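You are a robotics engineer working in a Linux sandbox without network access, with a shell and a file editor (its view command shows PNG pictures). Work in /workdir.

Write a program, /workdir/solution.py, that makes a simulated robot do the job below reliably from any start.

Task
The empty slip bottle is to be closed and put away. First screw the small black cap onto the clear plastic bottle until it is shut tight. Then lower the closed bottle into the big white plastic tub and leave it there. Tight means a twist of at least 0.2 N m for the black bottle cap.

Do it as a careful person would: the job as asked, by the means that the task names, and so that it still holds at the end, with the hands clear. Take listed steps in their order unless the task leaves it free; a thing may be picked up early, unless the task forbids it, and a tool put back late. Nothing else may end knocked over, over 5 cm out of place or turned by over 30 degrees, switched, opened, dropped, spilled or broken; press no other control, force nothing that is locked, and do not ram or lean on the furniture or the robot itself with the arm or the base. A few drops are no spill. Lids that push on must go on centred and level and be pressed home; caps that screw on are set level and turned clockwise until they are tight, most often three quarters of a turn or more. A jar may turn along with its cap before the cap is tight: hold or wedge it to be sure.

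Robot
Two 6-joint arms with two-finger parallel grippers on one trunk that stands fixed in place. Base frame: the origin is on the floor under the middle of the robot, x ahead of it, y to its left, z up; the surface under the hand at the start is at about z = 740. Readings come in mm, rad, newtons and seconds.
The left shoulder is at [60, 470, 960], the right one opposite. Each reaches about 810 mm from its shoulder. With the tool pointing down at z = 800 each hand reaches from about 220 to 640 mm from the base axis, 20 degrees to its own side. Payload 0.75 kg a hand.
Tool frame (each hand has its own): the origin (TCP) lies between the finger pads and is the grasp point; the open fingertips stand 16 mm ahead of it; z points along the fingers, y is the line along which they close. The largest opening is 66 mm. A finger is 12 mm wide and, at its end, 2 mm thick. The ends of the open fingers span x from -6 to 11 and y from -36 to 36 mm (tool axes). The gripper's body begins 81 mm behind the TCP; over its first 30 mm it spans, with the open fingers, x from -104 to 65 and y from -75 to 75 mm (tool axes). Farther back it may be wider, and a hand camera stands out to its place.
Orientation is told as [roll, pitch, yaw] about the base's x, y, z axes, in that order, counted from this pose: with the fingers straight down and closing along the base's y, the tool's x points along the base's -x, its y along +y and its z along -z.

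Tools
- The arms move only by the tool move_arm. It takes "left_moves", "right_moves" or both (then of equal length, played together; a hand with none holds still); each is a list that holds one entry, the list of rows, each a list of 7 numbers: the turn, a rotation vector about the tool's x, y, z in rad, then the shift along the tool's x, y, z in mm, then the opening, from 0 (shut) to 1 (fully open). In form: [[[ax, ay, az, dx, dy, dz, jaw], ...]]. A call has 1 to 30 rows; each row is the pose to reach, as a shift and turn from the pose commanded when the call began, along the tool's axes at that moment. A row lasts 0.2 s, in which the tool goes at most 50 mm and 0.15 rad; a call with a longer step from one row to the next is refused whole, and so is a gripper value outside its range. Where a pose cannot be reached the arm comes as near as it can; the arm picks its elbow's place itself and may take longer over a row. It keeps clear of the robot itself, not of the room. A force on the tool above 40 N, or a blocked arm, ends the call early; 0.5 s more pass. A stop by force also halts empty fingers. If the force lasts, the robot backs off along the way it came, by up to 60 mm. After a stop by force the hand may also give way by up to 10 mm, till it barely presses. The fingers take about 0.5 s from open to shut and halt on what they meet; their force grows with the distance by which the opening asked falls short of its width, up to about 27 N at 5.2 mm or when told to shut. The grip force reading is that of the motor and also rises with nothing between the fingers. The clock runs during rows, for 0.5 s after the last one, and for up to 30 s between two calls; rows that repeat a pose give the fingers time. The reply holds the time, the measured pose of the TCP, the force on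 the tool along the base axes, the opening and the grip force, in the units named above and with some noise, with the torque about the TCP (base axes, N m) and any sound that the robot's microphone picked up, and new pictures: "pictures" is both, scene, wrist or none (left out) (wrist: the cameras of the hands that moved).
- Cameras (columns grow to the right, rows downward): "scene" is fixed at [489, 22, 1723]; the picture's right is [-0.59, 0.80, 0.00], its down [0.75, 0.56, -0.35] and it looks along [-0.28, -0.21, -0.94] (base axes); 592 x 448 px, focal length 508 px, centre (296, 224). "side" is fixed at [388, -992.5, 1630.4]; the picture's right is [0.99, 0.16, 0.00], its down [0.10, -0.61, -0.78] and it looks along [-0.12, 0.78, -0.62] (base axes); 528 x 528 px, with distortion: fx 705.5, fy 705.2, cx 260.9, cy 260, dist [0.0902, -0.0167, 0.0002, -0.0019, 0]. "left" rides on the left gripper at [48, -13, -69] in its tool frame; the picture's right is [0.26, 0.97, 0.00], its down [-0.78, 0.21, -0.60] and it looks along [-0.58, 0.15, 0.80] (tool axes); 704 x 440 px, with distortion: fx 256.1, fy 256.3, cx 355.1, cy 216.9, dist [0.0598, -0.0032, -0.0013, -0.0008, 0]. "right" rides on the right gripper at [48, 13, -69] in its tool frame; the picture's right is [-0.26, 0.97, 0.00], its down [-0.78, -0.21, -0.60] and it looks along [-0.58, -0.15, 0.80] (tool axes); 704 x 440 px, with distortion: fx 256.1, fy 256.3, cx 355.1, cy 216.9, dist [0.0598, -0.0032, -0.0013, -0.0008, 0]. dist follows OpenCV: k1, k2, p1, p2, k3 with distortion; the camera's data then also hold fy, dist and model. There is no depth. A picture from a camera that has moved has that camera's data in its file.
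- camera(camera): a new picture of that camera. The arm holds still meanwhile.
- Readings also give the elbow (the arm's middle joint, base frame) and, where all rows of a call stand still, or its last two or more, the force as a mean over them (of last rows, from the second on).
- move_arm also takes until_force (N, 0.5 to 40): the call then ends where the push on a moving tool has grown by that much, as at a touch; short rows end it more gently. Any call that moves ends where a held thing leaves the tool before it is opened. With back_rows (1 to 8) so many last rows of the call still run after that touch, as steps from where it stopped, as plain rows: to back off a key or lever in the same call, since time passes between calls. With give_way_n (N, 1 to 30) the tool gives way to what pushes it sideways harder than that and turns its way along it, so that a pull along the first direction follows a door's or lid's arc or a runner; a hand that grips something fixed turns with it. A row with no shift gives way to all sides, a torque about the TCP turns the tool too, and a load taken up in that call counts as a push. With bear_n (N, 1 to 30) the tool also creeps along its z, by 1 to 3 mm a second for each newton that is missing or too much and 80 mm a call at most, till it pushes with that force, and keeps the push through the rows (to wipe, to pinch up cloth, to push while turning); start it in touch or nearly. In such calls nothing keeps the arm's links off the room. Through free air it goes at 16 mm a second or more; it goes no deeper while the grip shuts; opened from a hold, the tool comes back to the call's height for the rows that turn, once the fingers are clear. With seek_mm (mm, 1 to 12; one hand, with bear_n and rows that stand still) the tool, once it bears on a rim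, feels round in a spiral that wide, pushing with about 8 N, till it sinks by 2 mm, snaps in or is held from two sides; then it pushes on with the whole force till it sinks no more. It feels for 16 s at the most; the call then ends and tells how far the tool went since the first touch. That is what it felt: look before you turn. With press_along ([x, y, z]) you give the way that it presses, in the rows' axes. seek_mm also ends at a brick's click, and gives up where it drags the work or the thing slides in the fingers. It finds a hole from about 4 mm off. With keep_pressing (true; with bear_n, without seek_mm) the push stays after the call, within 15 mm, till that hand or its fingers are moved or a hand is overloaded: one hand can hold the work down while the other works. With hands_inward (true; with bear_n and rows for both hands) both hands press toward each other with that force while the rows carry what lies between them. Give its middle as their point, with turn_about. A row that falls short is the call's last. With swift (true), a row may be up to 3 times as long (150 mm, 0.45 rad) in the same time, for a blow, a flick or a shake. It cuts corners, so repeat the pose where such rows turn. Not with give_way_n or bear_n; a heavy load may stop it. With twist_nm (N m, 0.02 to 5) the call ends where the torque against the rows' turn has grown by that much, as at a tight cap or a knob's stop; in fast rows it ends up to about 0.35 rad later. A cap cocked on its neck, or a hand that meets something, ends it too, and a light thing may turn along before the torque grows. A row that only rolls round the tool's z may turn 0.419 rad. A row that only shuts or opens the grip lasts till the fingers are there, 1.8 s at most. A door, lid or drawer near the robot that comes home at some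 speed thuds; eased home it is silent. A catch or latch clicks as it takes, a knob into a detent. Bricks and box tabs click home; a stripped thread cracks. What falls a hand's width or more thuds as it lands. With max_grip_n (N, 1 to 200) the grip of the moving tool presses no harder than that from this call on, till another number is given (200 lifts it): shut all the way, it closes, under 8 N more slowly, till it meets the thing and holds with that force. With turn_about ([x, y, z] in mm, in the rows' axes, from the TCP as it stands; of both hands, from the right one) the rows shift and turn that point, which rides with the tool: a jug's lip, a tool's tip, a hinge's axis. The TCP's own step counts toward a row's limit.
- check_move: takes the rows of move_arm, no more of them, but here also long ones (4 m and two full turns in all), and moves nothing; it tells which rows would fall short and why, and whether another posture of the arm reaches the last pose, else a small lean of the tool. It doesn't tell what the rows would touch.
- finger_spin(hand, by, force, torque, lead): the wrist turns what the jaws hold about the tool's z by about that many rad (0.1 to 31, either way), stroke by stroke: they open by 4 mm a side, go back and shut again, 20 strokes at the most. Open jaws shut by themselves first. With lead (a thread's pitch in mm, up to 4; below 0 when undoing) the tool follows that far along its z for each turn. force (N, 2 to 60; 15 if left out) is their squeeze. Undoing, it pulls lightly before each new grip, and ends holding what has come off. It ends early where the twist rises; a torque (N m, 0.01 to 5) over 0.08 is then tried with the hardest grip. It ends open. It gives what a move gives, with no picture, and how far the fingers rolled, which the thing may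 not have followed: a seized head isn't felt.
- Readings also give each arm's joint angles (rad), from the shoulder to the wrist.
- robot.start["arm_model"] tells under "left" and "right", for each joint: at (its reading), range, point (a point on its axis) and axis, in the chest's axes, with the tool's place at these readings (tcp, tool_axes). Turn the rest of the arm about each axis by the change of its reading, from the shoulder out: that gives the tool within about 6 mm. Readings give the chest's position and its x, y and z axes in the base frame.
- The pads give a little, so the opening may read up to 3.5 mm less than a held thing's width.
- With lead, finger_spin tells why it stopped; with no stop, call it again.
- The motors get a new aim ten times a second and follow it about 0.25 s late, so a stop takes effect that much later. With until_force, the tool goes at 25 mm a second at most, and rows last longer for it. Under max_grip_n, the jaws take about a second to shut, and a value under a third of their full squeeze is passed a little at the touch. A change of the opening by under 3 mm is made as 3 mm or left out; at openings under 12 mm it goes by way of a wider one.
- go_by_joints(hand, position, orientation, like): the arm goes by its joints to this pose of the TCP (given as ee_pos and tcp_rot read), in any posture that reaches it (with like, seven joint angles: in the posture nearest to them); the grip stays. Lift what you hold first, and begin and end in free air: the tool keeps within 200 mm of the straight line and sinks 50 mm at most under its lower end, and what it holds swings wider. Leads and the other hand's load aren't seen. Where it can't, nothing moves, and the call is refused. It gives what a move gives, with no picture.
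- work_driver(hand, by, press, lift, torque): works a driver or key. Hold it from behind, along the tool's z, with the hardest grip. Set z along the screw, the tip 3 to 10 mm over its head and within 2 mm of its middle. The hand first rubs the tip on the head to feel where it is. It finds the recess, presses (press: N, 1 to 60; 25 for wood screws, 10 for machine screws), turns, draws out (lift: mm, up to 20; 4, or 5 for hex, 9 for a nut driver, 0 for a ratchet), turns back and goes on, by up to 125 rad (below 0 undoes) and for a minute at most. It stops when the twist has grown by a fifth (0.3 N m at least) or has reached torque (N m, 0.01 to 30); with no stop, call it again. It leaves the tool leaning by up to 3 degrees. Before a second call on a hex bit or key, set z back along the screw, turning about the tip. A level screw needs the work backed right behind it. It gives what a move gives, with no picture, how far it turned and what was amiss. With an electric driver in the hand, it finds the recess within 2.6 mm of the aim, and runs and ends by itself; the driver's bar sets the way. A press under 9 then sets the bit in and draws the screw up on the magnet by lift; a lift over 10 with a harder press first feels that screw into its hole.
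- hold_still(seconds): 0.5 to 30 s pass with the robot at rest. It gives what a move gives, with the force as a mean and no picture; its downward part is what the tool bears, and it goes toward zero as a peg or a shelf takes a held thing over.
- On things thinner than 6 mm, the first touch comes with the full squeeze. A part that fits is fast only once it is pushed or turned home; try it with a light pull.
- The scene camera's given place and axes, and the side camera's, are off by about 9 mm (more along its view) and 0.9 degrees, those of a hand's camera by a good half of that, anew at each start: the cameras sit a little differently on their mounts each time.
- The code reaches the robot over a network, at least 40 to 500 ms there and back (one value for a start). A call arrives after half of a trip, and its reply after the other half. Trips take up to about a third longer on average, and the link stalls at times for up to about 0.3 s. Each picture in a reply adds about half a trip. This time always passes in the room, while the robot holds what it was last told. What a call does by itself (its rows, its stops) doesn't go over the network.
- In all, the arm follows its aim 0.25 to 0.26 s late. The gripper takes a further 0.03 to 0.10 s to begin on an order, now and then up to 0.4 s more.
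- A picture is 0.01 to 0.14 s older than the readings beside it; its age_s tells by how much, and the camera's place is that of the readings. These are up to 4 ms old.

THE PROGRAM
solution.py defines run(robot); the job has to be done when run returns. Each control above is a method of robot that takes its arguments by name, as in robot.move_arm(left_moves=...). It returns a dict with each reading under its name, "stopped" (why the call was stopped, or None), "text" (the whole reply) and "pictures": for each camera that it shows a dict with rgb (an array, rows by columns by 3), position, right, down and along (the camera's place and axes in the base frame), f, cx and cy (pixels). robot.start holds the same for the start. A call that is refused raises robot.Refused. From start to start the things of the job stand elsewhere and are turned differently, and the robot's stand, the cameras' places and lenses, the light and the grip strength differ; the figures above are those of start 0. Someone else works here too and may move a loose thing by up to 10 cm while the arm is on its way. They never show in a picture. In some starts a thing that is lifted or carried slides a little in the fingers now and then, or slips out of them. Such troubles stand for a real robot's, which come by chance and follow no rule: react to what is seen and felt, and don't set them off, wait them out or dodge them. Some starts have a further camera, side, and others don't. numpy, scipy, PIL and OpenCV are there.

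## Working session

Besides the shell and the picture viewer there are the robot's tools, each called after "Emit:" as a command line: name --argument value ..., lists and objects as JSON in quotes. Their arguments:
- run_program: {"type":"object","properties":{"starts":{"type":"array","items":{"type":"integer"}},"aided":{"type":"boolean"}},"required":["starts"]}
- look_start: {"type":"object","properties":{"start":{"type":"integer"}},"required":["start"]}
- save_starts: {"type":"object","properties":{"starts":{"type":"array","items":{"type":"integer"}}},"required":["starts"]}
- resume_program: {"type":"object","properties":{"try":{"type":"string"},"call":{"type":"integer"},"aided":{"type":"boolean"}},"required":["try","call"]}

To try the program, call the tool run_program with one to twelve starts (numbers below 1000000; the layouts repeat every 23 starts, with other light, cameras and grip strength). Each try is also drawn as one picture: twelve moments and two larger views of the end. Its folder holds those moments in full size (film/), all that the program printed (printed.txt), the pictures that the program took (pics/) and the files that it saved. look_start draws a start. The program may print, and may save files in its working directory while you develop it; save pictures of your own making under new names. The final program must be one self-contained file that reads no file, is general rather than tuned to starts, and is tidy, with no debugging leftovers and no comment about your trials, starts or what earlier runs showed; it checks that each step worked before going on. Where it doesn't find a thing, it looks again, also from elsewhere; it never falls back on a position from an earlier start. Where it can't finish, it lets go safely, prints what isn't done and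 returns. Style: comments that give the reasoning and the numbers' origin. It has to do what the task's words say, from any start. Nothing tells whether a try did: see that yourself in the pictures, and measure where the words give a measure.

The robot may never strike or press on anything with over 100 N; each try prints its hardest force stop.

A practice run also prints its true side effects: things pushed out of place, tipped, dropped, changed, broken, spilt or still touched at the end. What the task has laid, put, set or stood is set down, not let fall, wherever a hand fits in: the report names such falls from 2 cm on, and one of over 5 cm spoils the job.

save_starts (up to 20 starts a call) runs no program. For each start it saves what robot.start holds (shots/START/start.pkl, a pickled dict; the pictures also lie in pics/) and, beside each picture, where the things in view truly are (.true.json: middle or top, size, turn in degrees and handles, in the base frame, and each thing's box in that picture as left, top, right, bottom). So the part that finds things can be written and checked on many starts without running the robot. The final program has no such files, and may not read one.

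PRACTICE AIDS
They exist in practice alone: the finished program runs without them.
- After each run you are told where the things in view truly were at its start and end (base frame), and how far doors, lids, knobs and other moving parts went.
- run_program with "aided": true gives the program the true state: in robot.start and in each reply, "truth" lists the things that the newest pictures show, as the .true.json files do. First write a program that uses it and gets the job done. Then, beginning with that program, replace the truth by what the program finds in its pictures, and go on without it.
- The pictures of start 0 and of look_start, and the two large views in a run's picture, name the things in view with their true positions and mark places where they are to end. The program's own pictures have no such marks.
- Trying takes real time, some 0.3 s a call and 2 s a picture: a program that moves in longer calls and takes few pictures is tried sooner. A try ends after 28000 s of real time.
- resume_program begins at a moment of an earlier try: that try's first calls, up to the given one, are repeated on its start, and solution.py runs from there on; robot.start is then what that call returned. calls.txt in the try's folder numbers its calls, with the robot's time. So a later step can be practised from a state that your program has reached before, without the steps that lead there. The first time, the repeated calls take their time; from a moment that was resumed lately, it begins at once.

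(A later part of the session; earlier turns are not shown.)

```bash
cd /workdir && wc -l src/* && cat src/e_job.py
```

```text
   62 src/a_head.py
  365 src/b_vision.py
  269 src/c_arm.py
  155 src/d_plan.py
  432 src/e_job.py
 1283 total
# ---------------------------------------------------------------------------------------
# The job.
# ---------------------------------------------------------------------------------------

TABLE_LOW, TABLE_HIGH = (200, -450), (660, 340)   # all that the hands can get at
# Where a hand waits, and its roll there that turns its camera to the middle of the table.
ASIDE = {"left": ((270, 400, 1080), -0.9), "right": ((270, -430, 1080), 0.9)}
# Where the hands look from, in turn.
OUTLOOKS = [{"left": (285, 130, 1060), "right": (285, -170, 1060)},
            {"left": (330, 330, 1030), "right": (330, -370, 1030)},
            {"left": (390, 170, 1020), "right": (390, -210, 1020)},
            {"left": (210, 200, 1080), "right": (210, -240, 1080)}]
CLEAR_Z = 930.0      # a TCP at this height passes 40 mm over all three things
LOW_LIFT = 14.0      # what is put aside is lifted just clear of the table
CAP_SEATED = 122.0   # the cap's lower edge over the bottle's foot, as the thread takes it
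# The table holds the bottle with about 0.012 N m for each N of pressure. The arm stops by
# itself at a reading of 40 N, of which the joints' friction can make up 9.
RUN_FORCE, TIGHTEN_FORCE = 12.0, 31.0
# 0.2 N m is asked for. The mean of five readings is good to 0.02 N m.
SURE_TWIST, LEAST_TWIST = 0.28, 0.21


class Job:
    """What is known of the things, and the steps that work on them."""

    def __init__(self, robot):
        self.robot = robot
        self.left, self.right = self.arms = [Arm(robot, name) for name in ("left", "right")]
        self.cameras = [name for name in ("scene", "side") if name in robot.start["pictures"]]
        self.bottle = BOTTLE    # becomes CLOSED once the cap sits on it
        self.places = {}        # shape: foot
        self.doubts = []        # shapes and places at which a close look showed nothing
        self.views = []
        self.surveys = 0
        self.load = None
        self.free_twists = []   # twist readings with the thread running free
        self.twist = 0.0        # the greatest twist that the thread has been given
        self.stowed = False

    def others(self, shape):
        return {other: foot for other, foot in self.places.items() if other is not shape}

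    def outline(self, shape):
        sunk = shape is CLOSED and in_tub(self.places[CLOSED], self.places[TUB])
        return CAP_ON_TOP if sunk else shape

    # Looking ------------------------------------------------------------------------------

    def glance(self, votes):
        """Search a new picture of each camera for these things. Returns those that it misses."""
        views = [View(self.robot.camera(camera=name)["pictures"][name]) for name in self.cameras]
        tilts = [0.02] * len(views) + [0.06] * len(self.arms)   # the cameras' errors
        views += [self.load.look() if self.load and arm is self.load.arm else arm.look()
                  for arm in self.arms]
        self.views = views + self.views[:len(views)]
        missing = []
        for shape, found in votes.items():
            found += [view.search(shape, TABLE_LOW, TABLE_HIGH, TABLE_Z, tilt)
                      for view, tilt in zip(views, tilts)]
            place = self.agree(shape, found)
            if place is None:
                missing.append(NAMES[shape])
            else:
                self.places[shape] = place
        return missing

    def survey(self):
        """Find the things that stand on the table, looking from more places if need be."""
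        votes = {shape: [] for shape in [self.bottle, TUB, CAP][:3 if self.bottle is BOTTLE else 2]
                 if not (self.load and shape is self.load.shape)}
        self.views = []
        for _ in OUTLOOKS:
            outlook = OUTLOOKS[self.surveys % len(OUTLOOKS)]
            self.surveys += 1
            for arm in self.arms:
                self.travel(arm, np.array(outlook[arm.name], float), DOWNWARD)
            missing = self.glance(votes)
            if not missing:
                return
        raise Setback(f"the {' and the '.join(missing)} cannot be seen")

    def agree(self, shape, votes):
        """The place on which the views agree, to within their errors of about 40 mm."""
        def support(centre):
            backers = [max((s for s in found if flat(s.foot - centre) < 55),
                           key=Sighting.merit, default=Sighting(centre, UP)) for found in votes]
            weights = np.array([max(s.merit() - 0.35, 1e-6) for s in backers])
            place = on_table(weights @ [s.foot for s in backers] / weights.sum())
            doubts = sum(what is shape and flat(place - foot) < 45 for what, foot in self.doubts)
            return weights.sum() * 0.6 ** doubts, weights.sum(), place

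        ranked = sorted((support(s.foot) for found in votes for s in found), key=lambda r: -r[0])
        return ranked[0][2] if ranked and ranked[0][1] > 0.45 else None

    def spot(self, arm, view, shape, spread, tilt):
        """A standing thing, which should be within spread of where it was last seen."""
        place, outline = self.places[shape], self.outline(shape)
        found = [view.fit(outline, Sighting(place, UP), (8, 8, 8), tilt)] if spread <= 20 else []
        if not found or found[0].score < SOUND_SCORE:
            found += view.search(outline, place[:2] - spread, place[:2] + spread, place[2], tilt)
        if not found:
            return None
        # The readings are off by 0.1 rad at most; a fit that leans more has caught other edges.
        thing = max(found, key=lambda s: s.merit() - 3 * angle(s.axis, UP) ** 2)
        foot = thing.moved(*arm.righting(thing)).foot
        if (not outline.shows(thing) or angle(thing.axis, UP) > 0.2
                or flat(foot - place) > 1.5 * spread or abs(foot[2] - TABLE_Z) > 30):
            return None
        self.places[shape] = foot
        return arm.level(view, thing)

    def expect(self, arm, view, shape, spread, tilt=0.06):
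        thing = self.spot(arm, view, shape, spread, tilt)
        if thing is None:
            self.doubts += [(shape, self.places[shape])] * (spread > 20)
            raise Setback(f"the {NAMES[shape]} is not where it was seen before")
        return thing

    # Taking and putting -------------------------------------------------------------------

    def travel(self, arm, tcp, axes, roll=0.0):
        """Go over all things to a pose whose roll is about as given."""
        if arm.tcp[2] < CLEAR_Z - 15:   # back along the fingers, as the hand has come
            arm.move(arm.tcp + arm.axes[:, 2] * (CLEAR_Z - arm.tcp[2]) / arm.axes[2, 2], pace=25)
        if abs(arm.rolled() - roll) > 1.5:   # the shortest turn might cross the joint's stop
            arm.roll(arm.rolled() - roll)
        if np.linalg.norm(tcp - arm.tcp) > 10 or angle(axes[:, 0], arm.axes[:, 0]) > 0.15:
            arm.move(tcp, axes)

    def step_aside(self, arm):
        place, roll = ASIDE[arm.name]
        self.travel(arm, np.array(place, float), arm.facing(place, roll=roll), roll)

    def reach_for(self, arm, shape, lean=0.0, roll=0.0):
        """Bring the open fingers round a thing, looking again after each step toward it."""
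        self.step_aside(self.right if arm is self.left else self.left)
        axes = arm.facing(self.places[shape], lean, roll)

        def aim(back):
            return grip_tcp(shape, self.places[shape], axes) - back * axes[:, 2]

        backs = [HOVER, 28, 0]
        if shape is CAP:   # first over the top of the bottle, which may stand next to it
            backs = [(CLEAR_Z - aim(0)[2]) / np.cos(lean), 90, 32, 0]
        self.travel(arm, aim(backs[0]), axes, roll)
        offset = np.zeros(3)
        # A near miss is tried again from above: a reversal of the shoulder would overshoot.
        for step, back in enumerate(backs + [15, 0] * 2):
            if step:
                arm.move(aim(back) + offset, axes, pace=20 if back else 8, touching=not back)
            view, spread = arm.look(), 15 if step else 45
            # The flat cap tells the upright badly; the bottle does if it is in view.
            tilt = 0.02 if step else 0.06
            if shape is CAP and self.spot(arm, view, BOTTLE, 45, tilt):
                tilt = 0.01
            thing = self.expect(arm, view, shape, spread, tilt)
            if clearance(aim(0), axes, self.others(shape)) < 6:
                raise Setback(f"something stands too near the {NAMES[shape]}")
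            if not back:
                miss = aim(0) - arm.tcp
                if (np.abs(axes.T @ miss) < (2, 3, 2.5)).all():   # the fingers centre it along y
                    return thing
                offset += np.clip(0.6 * miss, -3, 3)
        if (np.abs(axes.T @ miss) > (4, 6, 4.5)).any():
            raise Setback(f"the hand did not get round the {NAMES[shape]}")
        return thing

    def close_on(self, arm, shape, thing):
        """Shut the fingers. They read 33 mm on the bare neck and 38.5 mm on the cap."""
        load = Load(arm, shape, self.outline(shape), thing)
        arm.grip(0)
        if shape is CLOSED and 30 < arm.width < 35:
            self.bottle, self.twist, self.places = BOTTLE, 0.0, {}
        if abs(arm.width - (33 if shape is BOTTLE else 38.5)) > 3.5:
            raise Setback(f"the fingers shut to {arm.width:.0f} mm, not on the {NAMES[shape]}")
        self.load = load

    def let_go(self, arm):
        arm.bear(0)
        self.load = None
        arm.grip(OPEN)

    def take(self, arm, shape, lean=0.0, roll=0.0):
        """Grip a thing, lift it clear of the table and see that it came along."""
        self.close_on(arm, shape, self.reach_for(arm, shape, lean, roll))
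        lifted = arm.tcp + LOW_LIFT * UP
        for _ in range(3):   # the grip may have left the arm under strain
            arm.move(lifted, pace=6)
            if arm.tcp[2] > lifted[2] - 5:
                break
        self.load.look()
        if self.load.now().foot[2] < self.load.home[2] + 3:
            self.twist = 0.0   # a cap that comes up without its bottle is not tight
            raise Setback(f"the {NAMES[shape]} did not come up with the hand")
        return self.load

    def set_down(self):
        """Lower the load to its home till it stands, let go and draw back."""
        load, arm = self.load, self.load.arm
        if not arm.sink(*load.pose(load.home)):
            raise Setback(f"the {NAMES[load.shape]} found nothing to stand on")
        self.let_go(arm)
        self.places[load.shape] = load.now().foot
        arm.move(arm.tcp - 45 * arm.axes[:, 2], pace=15)

    def put_aside(self, shape, drawback):
        """Move a thing over the table to the place with the least drawback."""
        arm, hold, place = shift_plan(self.arms, shape, on_table(self.places[shape]),
                                      self.others(shape), self.views, drawback)
        load = self.take(arm, shape, *hold)
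        load.home = np.r_[place[:2], load.home[2]]
        load.carry(load.home + LOW_LIFT * UP, pace=14)
        load.look()
        self.set_down()
        self.expect(arm, arm.look(), shape, 15)

    # Closing ------------------------------------------------------------------------------

    def spare_reach(self, shape, foot, rise):
        """How much farther out the upright left hand could still work on a thing."""
        axes = self.left.facing(foot)
        return EASY_STRETCH - self.left.stretch(grip_tcp(shape, foot + rise * UP, axes), axes)

    def stow_drawback(self, place):
        plan = stow_plan(self.arms, place, on_table(self.places[TUB]))
        return 250 + flat(place - self.places[TUB]) if plan is None else 150 * plan[1][0]

    def arrange(self):
        """Have cap and bottle where the upright left hand gets at them, and not too close."""
        def apart(place, other):
            # 130 mm leave the hand's rail, 75 mm to a side, 20 mm from the bottle.
            gap = flat(place - self.places[other]) if other in self.places else np.inf
            return 20 * max(0, 130 - gap)

        def for_cap(place):
            return 20 * max(0, 20 - self.spare_reach(CAP, place, 165)) + apart(place, BOTTLE)

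        def for_bottle(place):
            return (20 * max(0, 15 - self.spare_reach(self.bottle, place, HOVER))
                    + apart(place, CAP) + self.stow_drawback(place))

        for _ in range(4):
            loose = CAP in self.places
            if loose and self.spare_reach(CAP, self.places[CAP], 165) < 0:
                self.put_aside(CAP, for_cap)
            elif (self.spare_reach(self.bottle, self.places[self.bottle], HOVER) < 0
                  or loose and cap_roll(self.left, self.places[CAP], self.others(CAP))[1] < 18):
                self.put_aside(self.bottle, for_bottle)
            else:
                return
        raise Setback("cap and bottle could not be brought within reach")

    def set_cap(self):
        """Pick up the cap and lower it onto the neck, with the wrist wound up for a full turn."""
        arm = self.left
        cap = self.take(arm, CAP, roll=cap_roll(arm, self.places[CAP], self.others(CAP))[0])
        axes = arm.facing(self.places[BOTTLE], roll=ROLL_LIMIT)

        def aim(height):
            return self.places[BOTTLE] + height * UP - axes @ cap.held.foot

        self.travel(arm, aim(BOTTLE_H + 45), axes, ROLL_LIMIT)
        self.expect(arm, cap.look(), BOTTLE, 45)
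        for _ in range(6):
            # Coming from above each time keeps the joints' friction the same way round.
            for gap in (24, 14, 5):
                if (angle(cap.held.axis, -UP) > 0.14 or flat(cap.held.foot) > 5
                        or cap.held.foot[2] > 28):
                    raise Setback("the cap sits askew in the fingers")
                arm.move(aim(BOTTLE_H + gap), axes, pace=8)
                bottle = self.expect(arm, cap.look(), BOTTLE, 12, 0.03)
            if flat(cap.now().foot - bottle.at(BOTTLE_H)) > 1.3:
                continue
            stopped = arm.sink(aim(CAP_SEATED), axes, beyond=5, steps=1)
            arm.bear(RUN_FORCE)
            # On the neck's rim it would stay 8 mm higher, and beside it nothing would stop it.
            if stopped and abs(arm.tcp[2] - aim(CAP_SEATED)[2]) < 4:
                self.load, self.bottle = None, CLOSED
                self.places = {CLOSED: self.places[BOTTLE], TUB: self.places[TUB]}
                return
            arm.move(np.r_[arm.tcp[:2], aim(BOTTLE_H + 10)[2]], pace=5, touching=True)
        raise Setback("the cap did not go down over the neck")

    def run_down(self):
        """One quick stroke of the wrist; the thread needs about 330 degrees to its seat."""
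        arm = self.left
        self.free_twists = []
        while arm.rolled() > 0.1 - ROLL_LIMIT:
            arm.roll(min(0.6, arm.rolled() + ROLL_LIMIT), pace=0.3)
            self.free_twists.append(arm.twist)
        self.let_go(arm)
        arm.move(arm.tcp + 30 * UP, pace=15)

    def wring(self):
        """One slow stroke in short steps, pressing ever harder, with the twist read at each."""
        arm = self.left
        idle = np.median(self.free_twists or [0.1])   # friction of the wrist and the free thread
        # The pads carry 1.05 to 1.3 times their squeeze before they slide down the cap, and
        # after 10 mm of that they would rub on the bottle and spoil the measurement.
        press, lowest = min(TIGHTEN_FORCE - 4, 1.05 * arm.squeeze), arm.tcp[2] - 6
        twists, firm = [], 0
        arm.bear(press)
        while self.twist < SURE_TWIST and arm.rolled() > 0.2 - ROLL_LIMIT and arm.tcp[2] > lowest:
            arm.roll(0.2, pace=0.1)
            if arm.force[2] < press / 3:   # an overload between two calls is not reported
                arm.lose_command()
                return
            twists.append(arm.twist - idle)
            self.twist = max(self.twist, sum(twists[-5:]) / 5)
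            firm += twists[-1] > 0.14
            if firm >= 5 and self.twist < SURE_TWIST:
                press, firm = min(press + 2, TIGHTEN_FORCE), 0
                arm.bear(press)

    def tighten(self):
        """Turn the cap till the twist is well over what is asked.

        The thread keeps the greatest twist it has had, so it does no harm if the bottle
        slips round on the table; that is also what keeps the thread from being stripped.
        """
        arm = self.left
        for enough in (0.25, 0.23, 0.22, LEAST_TWIST):
            self.close_on(arm, CLOSED, self.reach_for(arm, CLOSED, roll=ROLL_LIMIT))
            standing = arm.tcp[2]
            with suppress(Halt):   # a stop by force only ends this stroke
                self.wring()
            arm.bear(0)
            if arm.tcp[2] > standing + 4:   # after an overload the hand may lift the bottle
                self.set_down()
            else:
                self.let_go(arm)
                arm.move(arm.tcp + 30 * UP, pace=15)
            self.expect(arm, arm.look(), CLOSED, 20)
            if self.twist > enough:
                print(f"The cap is tight: it has had a twist of {self.twist:.2f} N m.")
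                return
        raise Setback("the cap did not get tight")

    # Putting away -------------------------------------------------------------------------

    def stow(self):
        """Lift the bottle by its cap and stand it in the middle of the tub."""
        for _ in range(3):
            tub = on_table(self.places[TUB])
            plan = stow_plan(self.arms, self.places[CLOSED], tub)
            if plan:
                break
            self.put_aside(CLOSED, self.stow_drawback)
        else:
            raise Setback("no hand reaches both the bottle and the tub")
        arm, hold = plan
        bottle = self.take(arm, CLOSED, *hold)
        self.glance({TUB: []})   # the bottle is to pass close by its rim
        if flat(self.places[TUB] - tub) > 45:   # more than two glances differ by
            raise Setback("the tub has been moved")
        bottle.carry(before_tub(bottle.home, tub), pace=25)
        self.places[TUB], bottle.outline = tub, CAP_ON_TOP
        for rise, spread in ((OVER_RIM, 60), (OVER_RIM - 15, 15)):
            bottle.carry(self.places[TUB] + rise * UP)
            self.expect(arm, bottle.look(), TUB, spread, 0.02)
        bottle.home = self.places[TUB] + TUB_FLOOR * UP
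        bottle.carry(bottle.home + 20 * UP)
        bottle.look()
        self.set_down()
        self.expect(arm, arm.look(), CLOSED, 15, 0.02)
        self.stowed = True
        print("The closed bottle stands in the tub.")

    # The whole ----------------------------------------------------------------------------

    def put_back(self):
        load = self.load
        way = load.now().foot - load.home
        if flat(way) > 40 and way[2] > 60:
            # Whatever was not found may have been moved to where the load came from.
            with suppress(Setback):
                self.survey() if load.shape is CAP else self.glance({TUB: []})
            others = self.others(load.shape)
            load.home = vacancy(load, others, self.views)
            load.carry(over(load.shape, load.home, others))
        if np.linalg.norm(way) > 1.5 * LOW_LIFT:
            load.carry(load.home + LOW_LIFT * UP)
        self.set_down()

    def empty_hands(self):
        if self.load and self.load.arm.width > 25:
            self.put_back()
        self.load = None
        for arm in self.arms:
            if arm.jaw < 1:
                self.let_go(arm)

    def work(self):
        self.empty_hands()
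        self.survey()
        if self.twist < LEAST_TWIST:
            self.arrange()
            if self.bottle is BOTTLE:
                self.set_cap()
                self.run_down()
            self.tighten()
        self.stow()

    def withdraw(self):
        """However far the job has got, end with the hands empty and clear."""
        troubles = Setback, self.robot.Refused
        with suppress(*troubles):
            self.empty_hands()
        for arm in self.arms:
            if self.load and arm is self.load.arm:   # as a last resort, straight down
                with suppress(*troubles):
                    arm.sink(arm.tcp, arm.axes, beyond=10, steps=30)
            with suppress(*troubles):
                if arm.jaw < 1:
                    self.let_go(arm)
                self.step_aside(arm)


def run(robot):
    job = Job(robot)
    for _ in range(10):
        try:
            job.work()
        except (Setback, robot.Refused) as why:
            print(f"Setback: {why}")
        if job.stowed:
            break
    job.withdraw()
    if job.twist < LEAST_TWIST:
        print("Not done: the cap is not screwed on tight.")
    if not job.stowed:
        print("Not done: the bottle has not been stood in the tub.")
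```

```bash
cd /workdir && cat src/a_head.py src/c_arm.py src/d_plan.py
```

```text
"""Screw the black cap onto the clear bottle, then stand the bottle in the white tub.

Units are mm, rad and N in the base frame unless a name says otherwise.

The arms' readings are several mm and degrees off, by an amount that changes with the
posture but little between neighbouring poses. So every close move is aimed at the place
at which the hand's own camera shows the thing: the error is then the same in the
measurement and in the move, and it cancels.

The bottle is as wide as the jaws open, so no hand can hold its body. Instead the hand that
turns the cap also presses the bottle onto the table, whose friction holds it still.
"""
from contextlib import suppress

import cv2
import numpy as np
from scipy.ndimage import gaussian_filter1d, map_coordinates
from scipy.spatial.transform import Rotation

UP = np.array([0.0, 0.0, 1.0])
DOWNWARD = np.diag([-1.0, 1.0, -1.0])   # tool axes at roll = pitch = yaw = 0
TABLE_Z = 739.0                         # given as "about 740"
OPEN = 66.0                             # largest opening


class Setback(Exception):
    """A step did not work out; the job goes on from a fresh look at the table."""


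class Halt(Setback):
    """The robot has ended a move by itself."""


def unit(v):
    return v / np.linalg.norm(v, axis=-1, keepdims=True)


def turn(rotvec):
    return Rotation.from_rotvec(rotvec).as_matrix()


def rotvec(matrix):
    return Rotation.from_matrix(matrix).as_rotvec()


def angle(a, b):
    return np.arccos(np.clip(unit(a) @ unit(b), -1, 1))


def swing(a, b):
    """The shortest rotation that takes direction a to direction b."""
    normal = np.cross(unit(a), unit(b))
    size = np.linalg.norm(normal)
    return turn(normal * angle(a, b) / size) if size > 1e-9 else np.eye(3)


def flat(v):
    return float(np.hypot(v[0], v[1]))


def on_table(place):
    return np.array([place[0], place[1], TABLE_Z])
# ---------------------------------------------------------------------------------------
# Moving. Each joint sticks until its command leads it by some mrad, which at the tool is
# up to 15 mm. Paths are therefore planned in joint angles, and each joint is given that
# lead in the direction it is to go.
# ---------------------------------------------------------------------------------------

JOINTS = [0, 1, 3, 4, 5, 6]   # the third reading is a dummy: its range is zero
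# The lead of waist, shoulder, elbow, forearm, wrist and roll, fitted to commanded against
# measured angles: friction without load, and for each m of the hand's lever about the joint,
# further friction and the sag under its weight.
FRICTION = np.array([2.3, 5.0, 3.3, 1.9, 3.2, 2.7]) / 1000
LOAD_FRICTION = np.array([0, 33.5, 9.7, 0, 0, 0]) / 1000
SAG = np.array([0, 51.0, 24.0, 0, 0, 0]) / 1000
# Changes smaller than this (about 0.5 mm at the tool) are not worth a reversal of the joint.
LEAST_CHANGE = np.array([1, 1.5, 1.5, 2.5, 2.5, 5]) / 1000
STIFFNESS = 300e3   # N mm per rad of shoulder and elbow: force readings against their lag
WRIST_BACK = 200.0  # from the TCP to the wrist's centre, after the arm model
ROLL_LIMIT = 2.8    # the roll joint ends at 3.05


class Arm:
    """One arm with its gripper and its camera."""

    def __init__(self, robot, name):
        self.robot, self.name = robot, name
        start = robot.start
        model = start["arm_model"][name]
        origin, chest = np.array(start["chest position"]), np.array(start["chest axes"])
        self.zero = np.array(model["at"])[JOINTS]
        self.limits = np.array(model["range"])[JOINTS]
        self.pivots = np.array(model["point"])[JOINTS] @ chest + origin
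        self.hinges = unit(np.array(model["axis"])[JOINTS] @ chest)
        self.zero_tcp = np.array(model["tcp"]) @ chest + origin
        self.zero_axes = Rotation.from_matrix((np.array(model["tool_axes"]) @ chest).T).as_matrix()
        self.roll_sign = np.sign(self.hinges[5] @ self.zero_axes[:, 2])
        self.shoulder = self.pivots[1]
        self.skew = np.eye(3)   # takes the tool's axes as they are read to the true ones
        self.read(start)
        self.lose_command()
        self.jaw = 1.0
        self.lens = None, None, -1.0   # the camera's place and axes in the tool frame, and a score

    def read(self, reply):
        def get(key):
            return np.array(reply[f"{self.name}_{key}"], float)

        as_read = Rotation.from_euler("xyz", get("tcp_rot")).as_matrix() @ DOWNWARD
        self.tcp, self.axes = get("ee_pos"), self.skew @ as_read
        self.force, self.width = get("ft_force"), float(get("gripper_width"))
        self.squeeze = float(get("grip_force"))
        self.twist = -get("torque") @ as_read[:, 2]   # N m against a clockwise turn
        # The pose is read to finer steps than the angles are.
        self.joints = self.solve(self.tcp, as_read, get("joint angles")[JOINTS])

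    def forward(self, joints):
        """The tool's place and axes at these angles, and each joint's point and axis."""
        rotation, shift = np.eye(3), np.zeros(3)
        pivots, hinges = [], []
        turns = turn(self.hinges * (joints - self.zero)[:, None])
        for pivot, hinge, step in zip(self.pivots, self.hinges, turns):
            pivots.append(rotation @ pivot + shift)
            hinges.append(rotation @ hinge)
            shift = shift + rotation @ (pivot - step @ pivot)
            rotation = rotation @ step
        return (rotation @ self.zero_tcp + shift, rotation @ self.zero_axes,
                np.array(pivots), np.array(hinges))

    def solve(self, tcp, axes, joints):
        """The angles that come nearest to a pose, starting from these."""
        for _ in range(40):
            place, frame, pivots, hinges = self.forward(joints)
            error = np.r_[tcp - place, WRIST_BACK * rotvec(axes @ frame.T)]
            if np.linalg.norm(error) < 0.02:
                break
            jac = np.c_[np.cross(hinges, place - pivots), WRIST_BACK * hinges].T
            change = np.linalg.solve(jac.T @ jac + 4 * np.eye(6), jac.T @ error)
            joints = np.clip(joints + change * min(1.0, 0.3 / np.abs(change).max()), *self.limits.T)
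        return joints

    def stretch(self, tcp, axes):
        """How far the wrist is from the shoulder in this pose; the straight arm has 605 mm."""
        return np.linalg.norm(tcp - WRIST_BACK * self.skew.T @ axes[:, 2] - self.shoulder)

    def facing(self, place, lean=0.0, roll=0.0):
        """Tool axes with the fingers leaning outward from straight down, and the camera
        looking away from the shoulder over this place, or roll to the left of that."""
        bearing = np.arctan2(place[1] - self.shoulder[1], place[0] - self.shoulder[0])
        return turn((bearing + roll) * UP) @ turn([0, -lean, 0]) @ DOWNWARD

    def lead(self, joints, heading):
        """How far the command is ahead of joints that go this way (-1, 1, or 0 for at ease)."""
        place, frame, pivots, hinges = self.forward(joints)
        lever = -np.cross(hinges, place - 120 * frame[:, 2] - pivots)[:, 2] / 1000
        return heading * (FRICTION + LOAD_FRICTION * lever) - SAG * lever

    def lose_command(self, heading=0):
        """Rows count from the commanded pose, which is not told. At the start and after a stop
        it is one that leaves the arm at ease; after a free move it leads by the friction."""
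        self.command = self.joints + self.lead(self.joints, heading)
        self.checks = np.zeros(6)

    def send(self, rows, pictures="none", **options):
        reply = self.robot.move_arm(**{f"{self.name}_moves": [np.array(rows, float).tolist()]},
                                    pictures=pictures, **options)
        self.read(reply)
        if reply["stopped"]:
            self.lose_command()
            raise Halt(f"the {self.name} arm was stopped: {reply['stopped']}")
        return reply

    def drive(self, commands):
        """Command these joint angles, a row each, and the last twice for the arm to settle."""
        commands = [*commands, commands[-1]]
        while commands:
            tcp, axes = self.forward(self.command)[:2]
            rows, last = [], self.command
            while commands and len(rows) < 30:
                # Split what is longer than a row may be: 50 mm and 0.15 rad.
                before, after = self.forward(last), self.forward(commands[0])
                size = max(np.linalg.norm(after[0] - before[0]) / 47,
                           np.linalg.norm(rotvec(after[1] @ before[1].T)) / 0.14)
                last = commands.pop(0) if size <= 1 else last + (commands[0] - last) / np.ceil(size)
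                place, frame = self.forward(last)[:2]
                rows.append([*rotvec(axes.T @ frame), *(axes.T @ (place - tcp)), self.jaw])
            self.send(rows)
            self.command = last

    def move(self, tcp, axes=None, pace=40, touching=False):
        """Go straight to a pose at pace mm a row; the last rows slow down."""
        axes = self.axes if axes is None else axes
        if self.stretch(tcp, axes) > 600:
            raise Setback(f"the {self.name} arm does not reach that far")
        shift, spin = tcp - self.tcp, rotvec(axes @ self.axes.T)
        count = max(np.linalg.norm(shift) / pace, np.linalg.norm(spin) / 0.13, 0.1)
        short = [back for back in (0, 0.1, 0.35, 0.8, *np.arange(1.5, count)) if back < count]
        start, held, joints = self.joints, self.joints.copy(), self.joints
        command, heading, commands = self.command, np.zeros(6), []
        for part in 1 - np.array(short[::-1]) / count:
            frame = self.skew.T @ turn(spin * part) @ self.axes
            joints = self.solve(self.tcp + shift * part, frame, joints)
            change = joints - held
            moving = np.abs(change) > np.where(change * heading > 0, 0, LEAST_CHANGE)
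            heading[moving] = np.sign(change[moving])
            held[moving] = joints[moving]
            command = np.where(moving, held + self.lead(joints, heading), command)
            commands.append(command)
        self.drive(commands)
        # A joint that has slid freely, and not so fast as to overshoot, shows where its command
        # is. Each such check scatters by about 1 mm at the tool, so a running mean is kept.
        slid = (self.joints - start) * heading
        telling = (slid > 0.004) & (slid < 0.3) & (not touching)
        self.checks += telling
        error = np.clip(self.command - self.joints - self.lead(self.joints, heading), -0.02, 0.02)
        self.command = self.command - telling * error / np.minimum(self.checks + 1, 8)

    def rolled(self):
        """How far the hand is rolled to the left of the middle of its range."""
        return -self.roll_sign * self.joints[5]

    def roll(self, by, pace=0.4):
        """Roll the wrist alone, clockwise as seen from behind the hand, at pace rad a row."""
        count = max(1, int(np.ceil(abs(by) / pace)))
        self.send([[0, 0, by * (k + 1) / count, 0, 0, 0, self.jaw] for k in range(count)])
        self.command = self.command + np.eye(6)[5] * by * self.roll_sign

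    def bear(self, force):
        """Press straight down with about this force, or with 0 stay put without any strain.

        A command that merely lies below the tool would also push sideways; so each joint is
        offset by its own share of the force.
        """
        place, _, pivots, hinges = self.forward(self.joints)
        share = -np.cross(hinges, place - pivots)[:, 2] * force / STIFFNESS
        lead = self.lead(self.joints, np.eye(6)[1] * np.sign(force))   # the shoulder goes down
        change = (self.joints + lead + share - self.command) * [1, 1, 1, 1, 1, 0]
        before = self.joints
        self.drive([self.command + change * part for part in (0.4, 0.7, 0.9, 1.0)])
        if self.tcp[2] > place[2] + 4:   # the robot had already eased off by itself
            self.lose_command(np.sign(self.joints - before))

    def sink(self, tcp, axes, beyond=7.0, steps=3):
        """Go down to a pose and on until something stops the hand. Returns whether it did.

        The force readings hold more friction than this touch has force, but a hand that is
        held up stays several mm above its aim.
        """
        for step in range(1, steps + 1):
            aim = tcp - step * beyond * UP
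            self.move(aim, axes, pace=6, touching=True)
            if self.tcp[2] - aim[2] > beyond / 2:
                return True
        return False

    def grip(self, width):
        self.jaw = width / OPEN
        self.send([[0, 0, 0, 0, 0, 0, self.jaw]] * 2, max_grip_n=200)

    def look(self):
        """A picture from the hand's camera, with the fingers left out."""
        reply = self.send([[0, 0, 0, 0, 0, 0, self.jaw]], pictures="wrist")
        view = View(reply["pictures"][self.name])
        if self.jaw == 1 and self.lens[2] < 0.8:   # a sound fit scores 0.7 to 0.97
            self.calibrate(view)
        view.eye, view.axes = self.tcp + self.axes @ self.lens[0], self.axes @ self.lens[1]
        view.cover_fingers(self.tcp, self.axes, self.width)
        return view

    def calibrate(self, view):
        as_read = self.skew.T @ self.axes
        view.eye, view.axes = as_read.T @ (view.eye - self.tcp), as_read.T @ view.axes
        self.lens = max(self.lens, view.locate_camera(), key=lambda lens: lens[2])

    def righting(self, thing):
        """The turn about the TCP that stands a thing upright, as a rotation and a shift."""
        fix = swing(thing.axis, UP)
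        return fix, self.tcp - fix @ self.tcp

    def level(self, view, thing):
        """Take a standing thing's axis for the true upright, and correct hand and view by it."""
        fix, shift = self.righting(thing)
        self.skew, self.axes = fix @ self.skew, fix @ self.axes
        view.eye, view.axes = fix @ view.eye + shift, fix @ view.axes
        return thing.moved(fix, shift)

    def inward(self, thing):
        """A sighting in the tool frame."""
        return thing.moved(self.axes.T, -self.axes.T @ self.tcp)

    def outward(self, thing):
        return thing.moved(self.axes, self.tcp)


class Load:
    """A thing in a hand."""

    def __init__(self, arm, shape, outline, thing):
        self.arm, self.shape, self.outline = arm, shape, outline
        self.held = arm.inward(thing)   # how it sits in the tool frame
        self.guess = self.held          # what the next look starts from
        self.home = thing.foot          # where to put it down should a step fail

    def now(self):
        return self.arm.outward(self.held)

    def pose(self, foot):
        """The hand's pose that has the thing upright with its foot here."""
        axes = self.arm.facing(foot, roll=self.arm.rolled())
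        axes = swing(axes @ self.held.axis, UP) @ axes
        return foot - axes @ self.held.foot, axes

    def carry(self, foot, pace=20):
        self.arm.move(*self.pose(foot), pace=pace)

    def look(self):
        """Measure how the thing sits in the fingers, for it may have slid. Returns the view."""
        view, axes, guess = self.arm.look(), self.arm.axes, self.arm.outward(self.guess)
        # Between flat pads it can only slide along them and turn about the line between them.
        found = view.fit(self.outline, guess, (4, 2, 4), (0.004, 0.04, 0.004), 12, axes)
        slid = found.score < SOUND_SCORE
        if slid:
            wider = view.fit(self.outline, guess, (10, 2, 10), (0.01, 0.25, 0.01), 30, axes)
            found = max(found, wider, key=Sighting.merit)
        if found.score < LEAST_SCORE:
            raise Setback(f"the {NAMES[self.shape]} has shifted in the fingers")
        view.cover_thing(CAP, Sighting(found.at(self.shape.height - CAP_H), found.axis))
        self.held = self.arm.inward(found)
        if slid or self.outline in (BOTTLE, CLOSED):   # a cap's tilt is too unsure to build on
            self.guess = self.held
        return view
# ---------------------------------------------------------------------------------------
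# Planning: where the hands can reach and grip without touching anything else.
# ---------------------------------------------------------------------------------------

PAD = np.array([0.0, 0.0, 10.0])   # the middle of the last 15 mm of the pads, tool frame
# Heights over a thing's foot at which PAD grips it: the fingertips then stay 2 to 4 mm
# above the table or the cap's lower edge, or above the shoulder of the open bottle.
GRIP_HEIGHT = {CAP: 10.0, BOTTLE: 124.5, CLOSED: CAP_HOME + 10}
RADIUS = {CAP: 20.0, BOTTLE: 33.0, CLOSED: 33.0, TUB: 88.0}
# Each thing as a stack of cylinders (radius, height) that contains it.
BULK = {CAP: [(20, 16)], BOTTLE: [(33, 98), (27, 110), (20, 130)],
        CLOSED: [(33, 98), (27, 110), (20, 138)], TUB: [(88, 131)]}
# The hand is a cross, not the box that is given for it. Its parts, as (x, y, z) ranges in the
# tool frame: fingers, their rail, the camera, the bracket opposite, the motor and the wrist.
HAND_PARTS = [((-10, 12), (-42, 42), (-35, 16)), ((-28, 28), (-75, 75), (-111, -35)),
              ((25, 65), (-25, 25), (-85, -55)), ((-104, -25), (-24, 24), (-130, -81)),
              ((-45, 45), (-45, 45), (-230, -111))]
HAND = np.vstack([np.stack(np.meshgrid(*(np.linspace(*span, 5) for span in box)), -1).reshape(-1, 3)
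                  for box in HAND_PARTS])
EASY_STRETCH = 582.0   # leaves the elbow bent by 0.55 rad, and room for the readings' errors
HOVER = 65.0           # a first look from this far behind a grip clears what stands there
OVER_RIM = TUB_H + 28  # the bottle's foot passes over the tub at this height
# Things are put aside between the robot's own platform and the cloth that lies beyond them.
WORK_LOW, WORK_HIGH = np.array([255.0, -160.0]), np.array([470.0, 160.0])


def in_tub(place, tub):
    """The middles of bottle and tub are at most 39 mm apart inside, at least 106 outside."""
    return flat(place - tub) < 65


def clearance(tcp, axes, things):
    """The least distance of the hand from the table and these things, given as shape: foot."""
    points = HAND @ axes.T + tcp
    least = points[125:, 2].min() - TABLE_Z
    for shape, foot in things.items():
        apart = np.linalg.norm(points[:, :2] - foot[:2], axis=1)
        for radius, height in BULK[shape]:
            beside, above = apart - radius, points[:, 2] - TABLE_Z - height
            if shape is TUB and in_tub(tcp, foot):
                beside = TUB_R - 4 - apart
            outside = np.hypot(np.maximum(beside, 0), np.maximum(above, 0))
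            least = min(least, np.where(outside > 0, outside, np.maximum(beside, above)).min())
    return least


def grip_tcp(shape, foot, axes):
    return foot + GRIP_HEIGHT[shape] * UP - axes @ PAD


def posture(arm, shape, stands, lifts, others, most):
    """The lean and the roll with which a hand can hold a thing both where it stands and where
    it is lifted to, as near to upright as may be; None if there are none."""
    for lean in np.arange(0, most + 0.01, np.radians(5)):
        for roll in (0, 0.5, -0.5, 1, -1, 1.5, -1.5):
            def pose(foot):
                axes = arm.facing(foot, lean, roll)
                return grip_tcp(shape, foot, axes), axes

            if all(arm.stretch(*pose(foot)) < EASY_STRETCH for foot in lifts):
                if all(clearance(*pose(foot), others) > 12 for foot in stands):
                    return lean, roll
            elif roll == 0:   # leaning to a side reaches still less far
                break
    return None


def cap_roll(arm, cap, others):
    """The roll of the upright hand for picking up the cap, and the clearance that it leaves.

    Where there is room the bottle is kept to one side, where the camera sees it past a finger.
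    """
    def rate(roll):
        axes = arm.facing(cap, roll=roll)
        room = clearance(grip_tcp(CAP, cap, axes), axes, others)
        aside = angle(-axes[:, 0], others[BOTTLE] - cap + 1e-6)
        return min(room, 24) - 2 * abs(aside - 1.4) - 0.3 * abs(roll), roll, room

    return max(map(rate, np.arange(-2.6, 2.61, 0.1)))[1:]


def before_tub(bottle, tub):
    """Where the bottle's foot has to be as high as the rim: 35 mm before it gets there."""
    way = (bottle - tub) * [1, 1, 0]
    return tub + unit(way) * min(flat(way), RADIUS[TUB] + RADIUS[CLOSED] + 35) + OVER_RIM * UP


def stow_plan(arms, bottle, tub):
    """The arm and its posture for taking the bottle from this place into the tub, or None.

    Leaning by over 25 degrees, the camera would see too little of the tub and come near its rim.
    """
    lifts = [bottle + HOVER * UP, before_tub(bottle, tub), tub + OVER_RIM * UP]
    plans = [(arm, posture(arm, CLOSED, [bottle], lifts, {TUB: tub}, np.radians(25)))
             for arm in arms]
    return min((plan for plan in plans if plan[1]), key=lambda plan: plan[1][0], default=None)


def free_way(shape, start, end, others):
    """Whether a thing that is barely lifted gets there, and stands there, clear of the others."""
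    way = start[:2] + np.linspace(0, 1, 20)[:, None] * (end - start)[:2]
    for other, foot in others.items():
        gaps = np.linalg.norm(way - foot[:2], axis=1) - RADIUS[shape] - RADIUS[other]
        walled = other is TUB and in_tub(start, foot)
        if walled or gaps[-1] < 40 or gaps.min() < min(25, gaps[0] - 2):
            return False
    return True


def bare_places(shape, near, views):
    """Places to put a thing at, the best first, each with its cost in mm of way."""
    grid = np.mgrid[WORK_LOW[0]:WORK_HIGH[0]:12, WORK_LOW[1]:WORK_HIGH[1]:12].reshape(2, -1).T
    places = np.array([on_table(p) for p in grid if flat(p - near[:2]) > 25])
    # What only one camera shows at a place stands in front of it, not on it. Wood grain and
    # shadows make edges of up to 0.03; a tool that lies there makes far stronger ones.
    clutter = np.min([view.clutter(places, int(RADIUS[shape]) + 12) for view in views], 0)
    costs = np.linalg.norm(places - near, axis=1) + 6000 * np.clip(clutter - 0.03, 0, 0.1)
    return sorted(zip(costs, places), key=lambda pair: pair[0])


def shift_plan(arms, shape, start, others, views, drawback):
    """The arm, its posture and the place for putting a thing aside.

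    drawback(place) tells how ill a place suits what is to come, counted in mm of way.
    """
    least, best = np.inf, None
    for cost, place in bare_places(shape, start, views):
        if cost > least or not free_way(shape, start, place, others):
            continue
        cost += drawback(place)
        for arm in arms if cost < least else ():
            ends = np.array([start, place])
            hold = posture(arm, shape, ends, ends + HOVER * UP, others, np.radians(55))
            if hold and cost + 100 * hold[0] < least:
                least, best = cost + 100 * hold[0], (arm, hold, place)
    if best is None:
        raise Setback(f"no hand can move the {NAMES[shape]} to a better place")
    return best


def vacancy(load, others, views):
    """Where the load came from or, if there is no room any more, the next place that has."""
    for place in [load.home] + [place for _, place in bare_places(load.shape, load.home, views)]:
        place = np.r_[place[:2], load.home[2]]
        if (all(flat(place - foot) > RADIUS[load.shape] + RADIUS[other] + 15
                for other, foot in others.items())
                and clearance(*load.pose(place), others) > 10
                and load.arm.stretch(*load.pose(over(load.shape, place, others))) < 595):
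            return place
    return load.home


def over(shape, place, others):
    """The point from which a thing that is carried high comes down to this place."""
    return place + 170 * UP if shape is CAP else before_tub(place, others[TUB])
```

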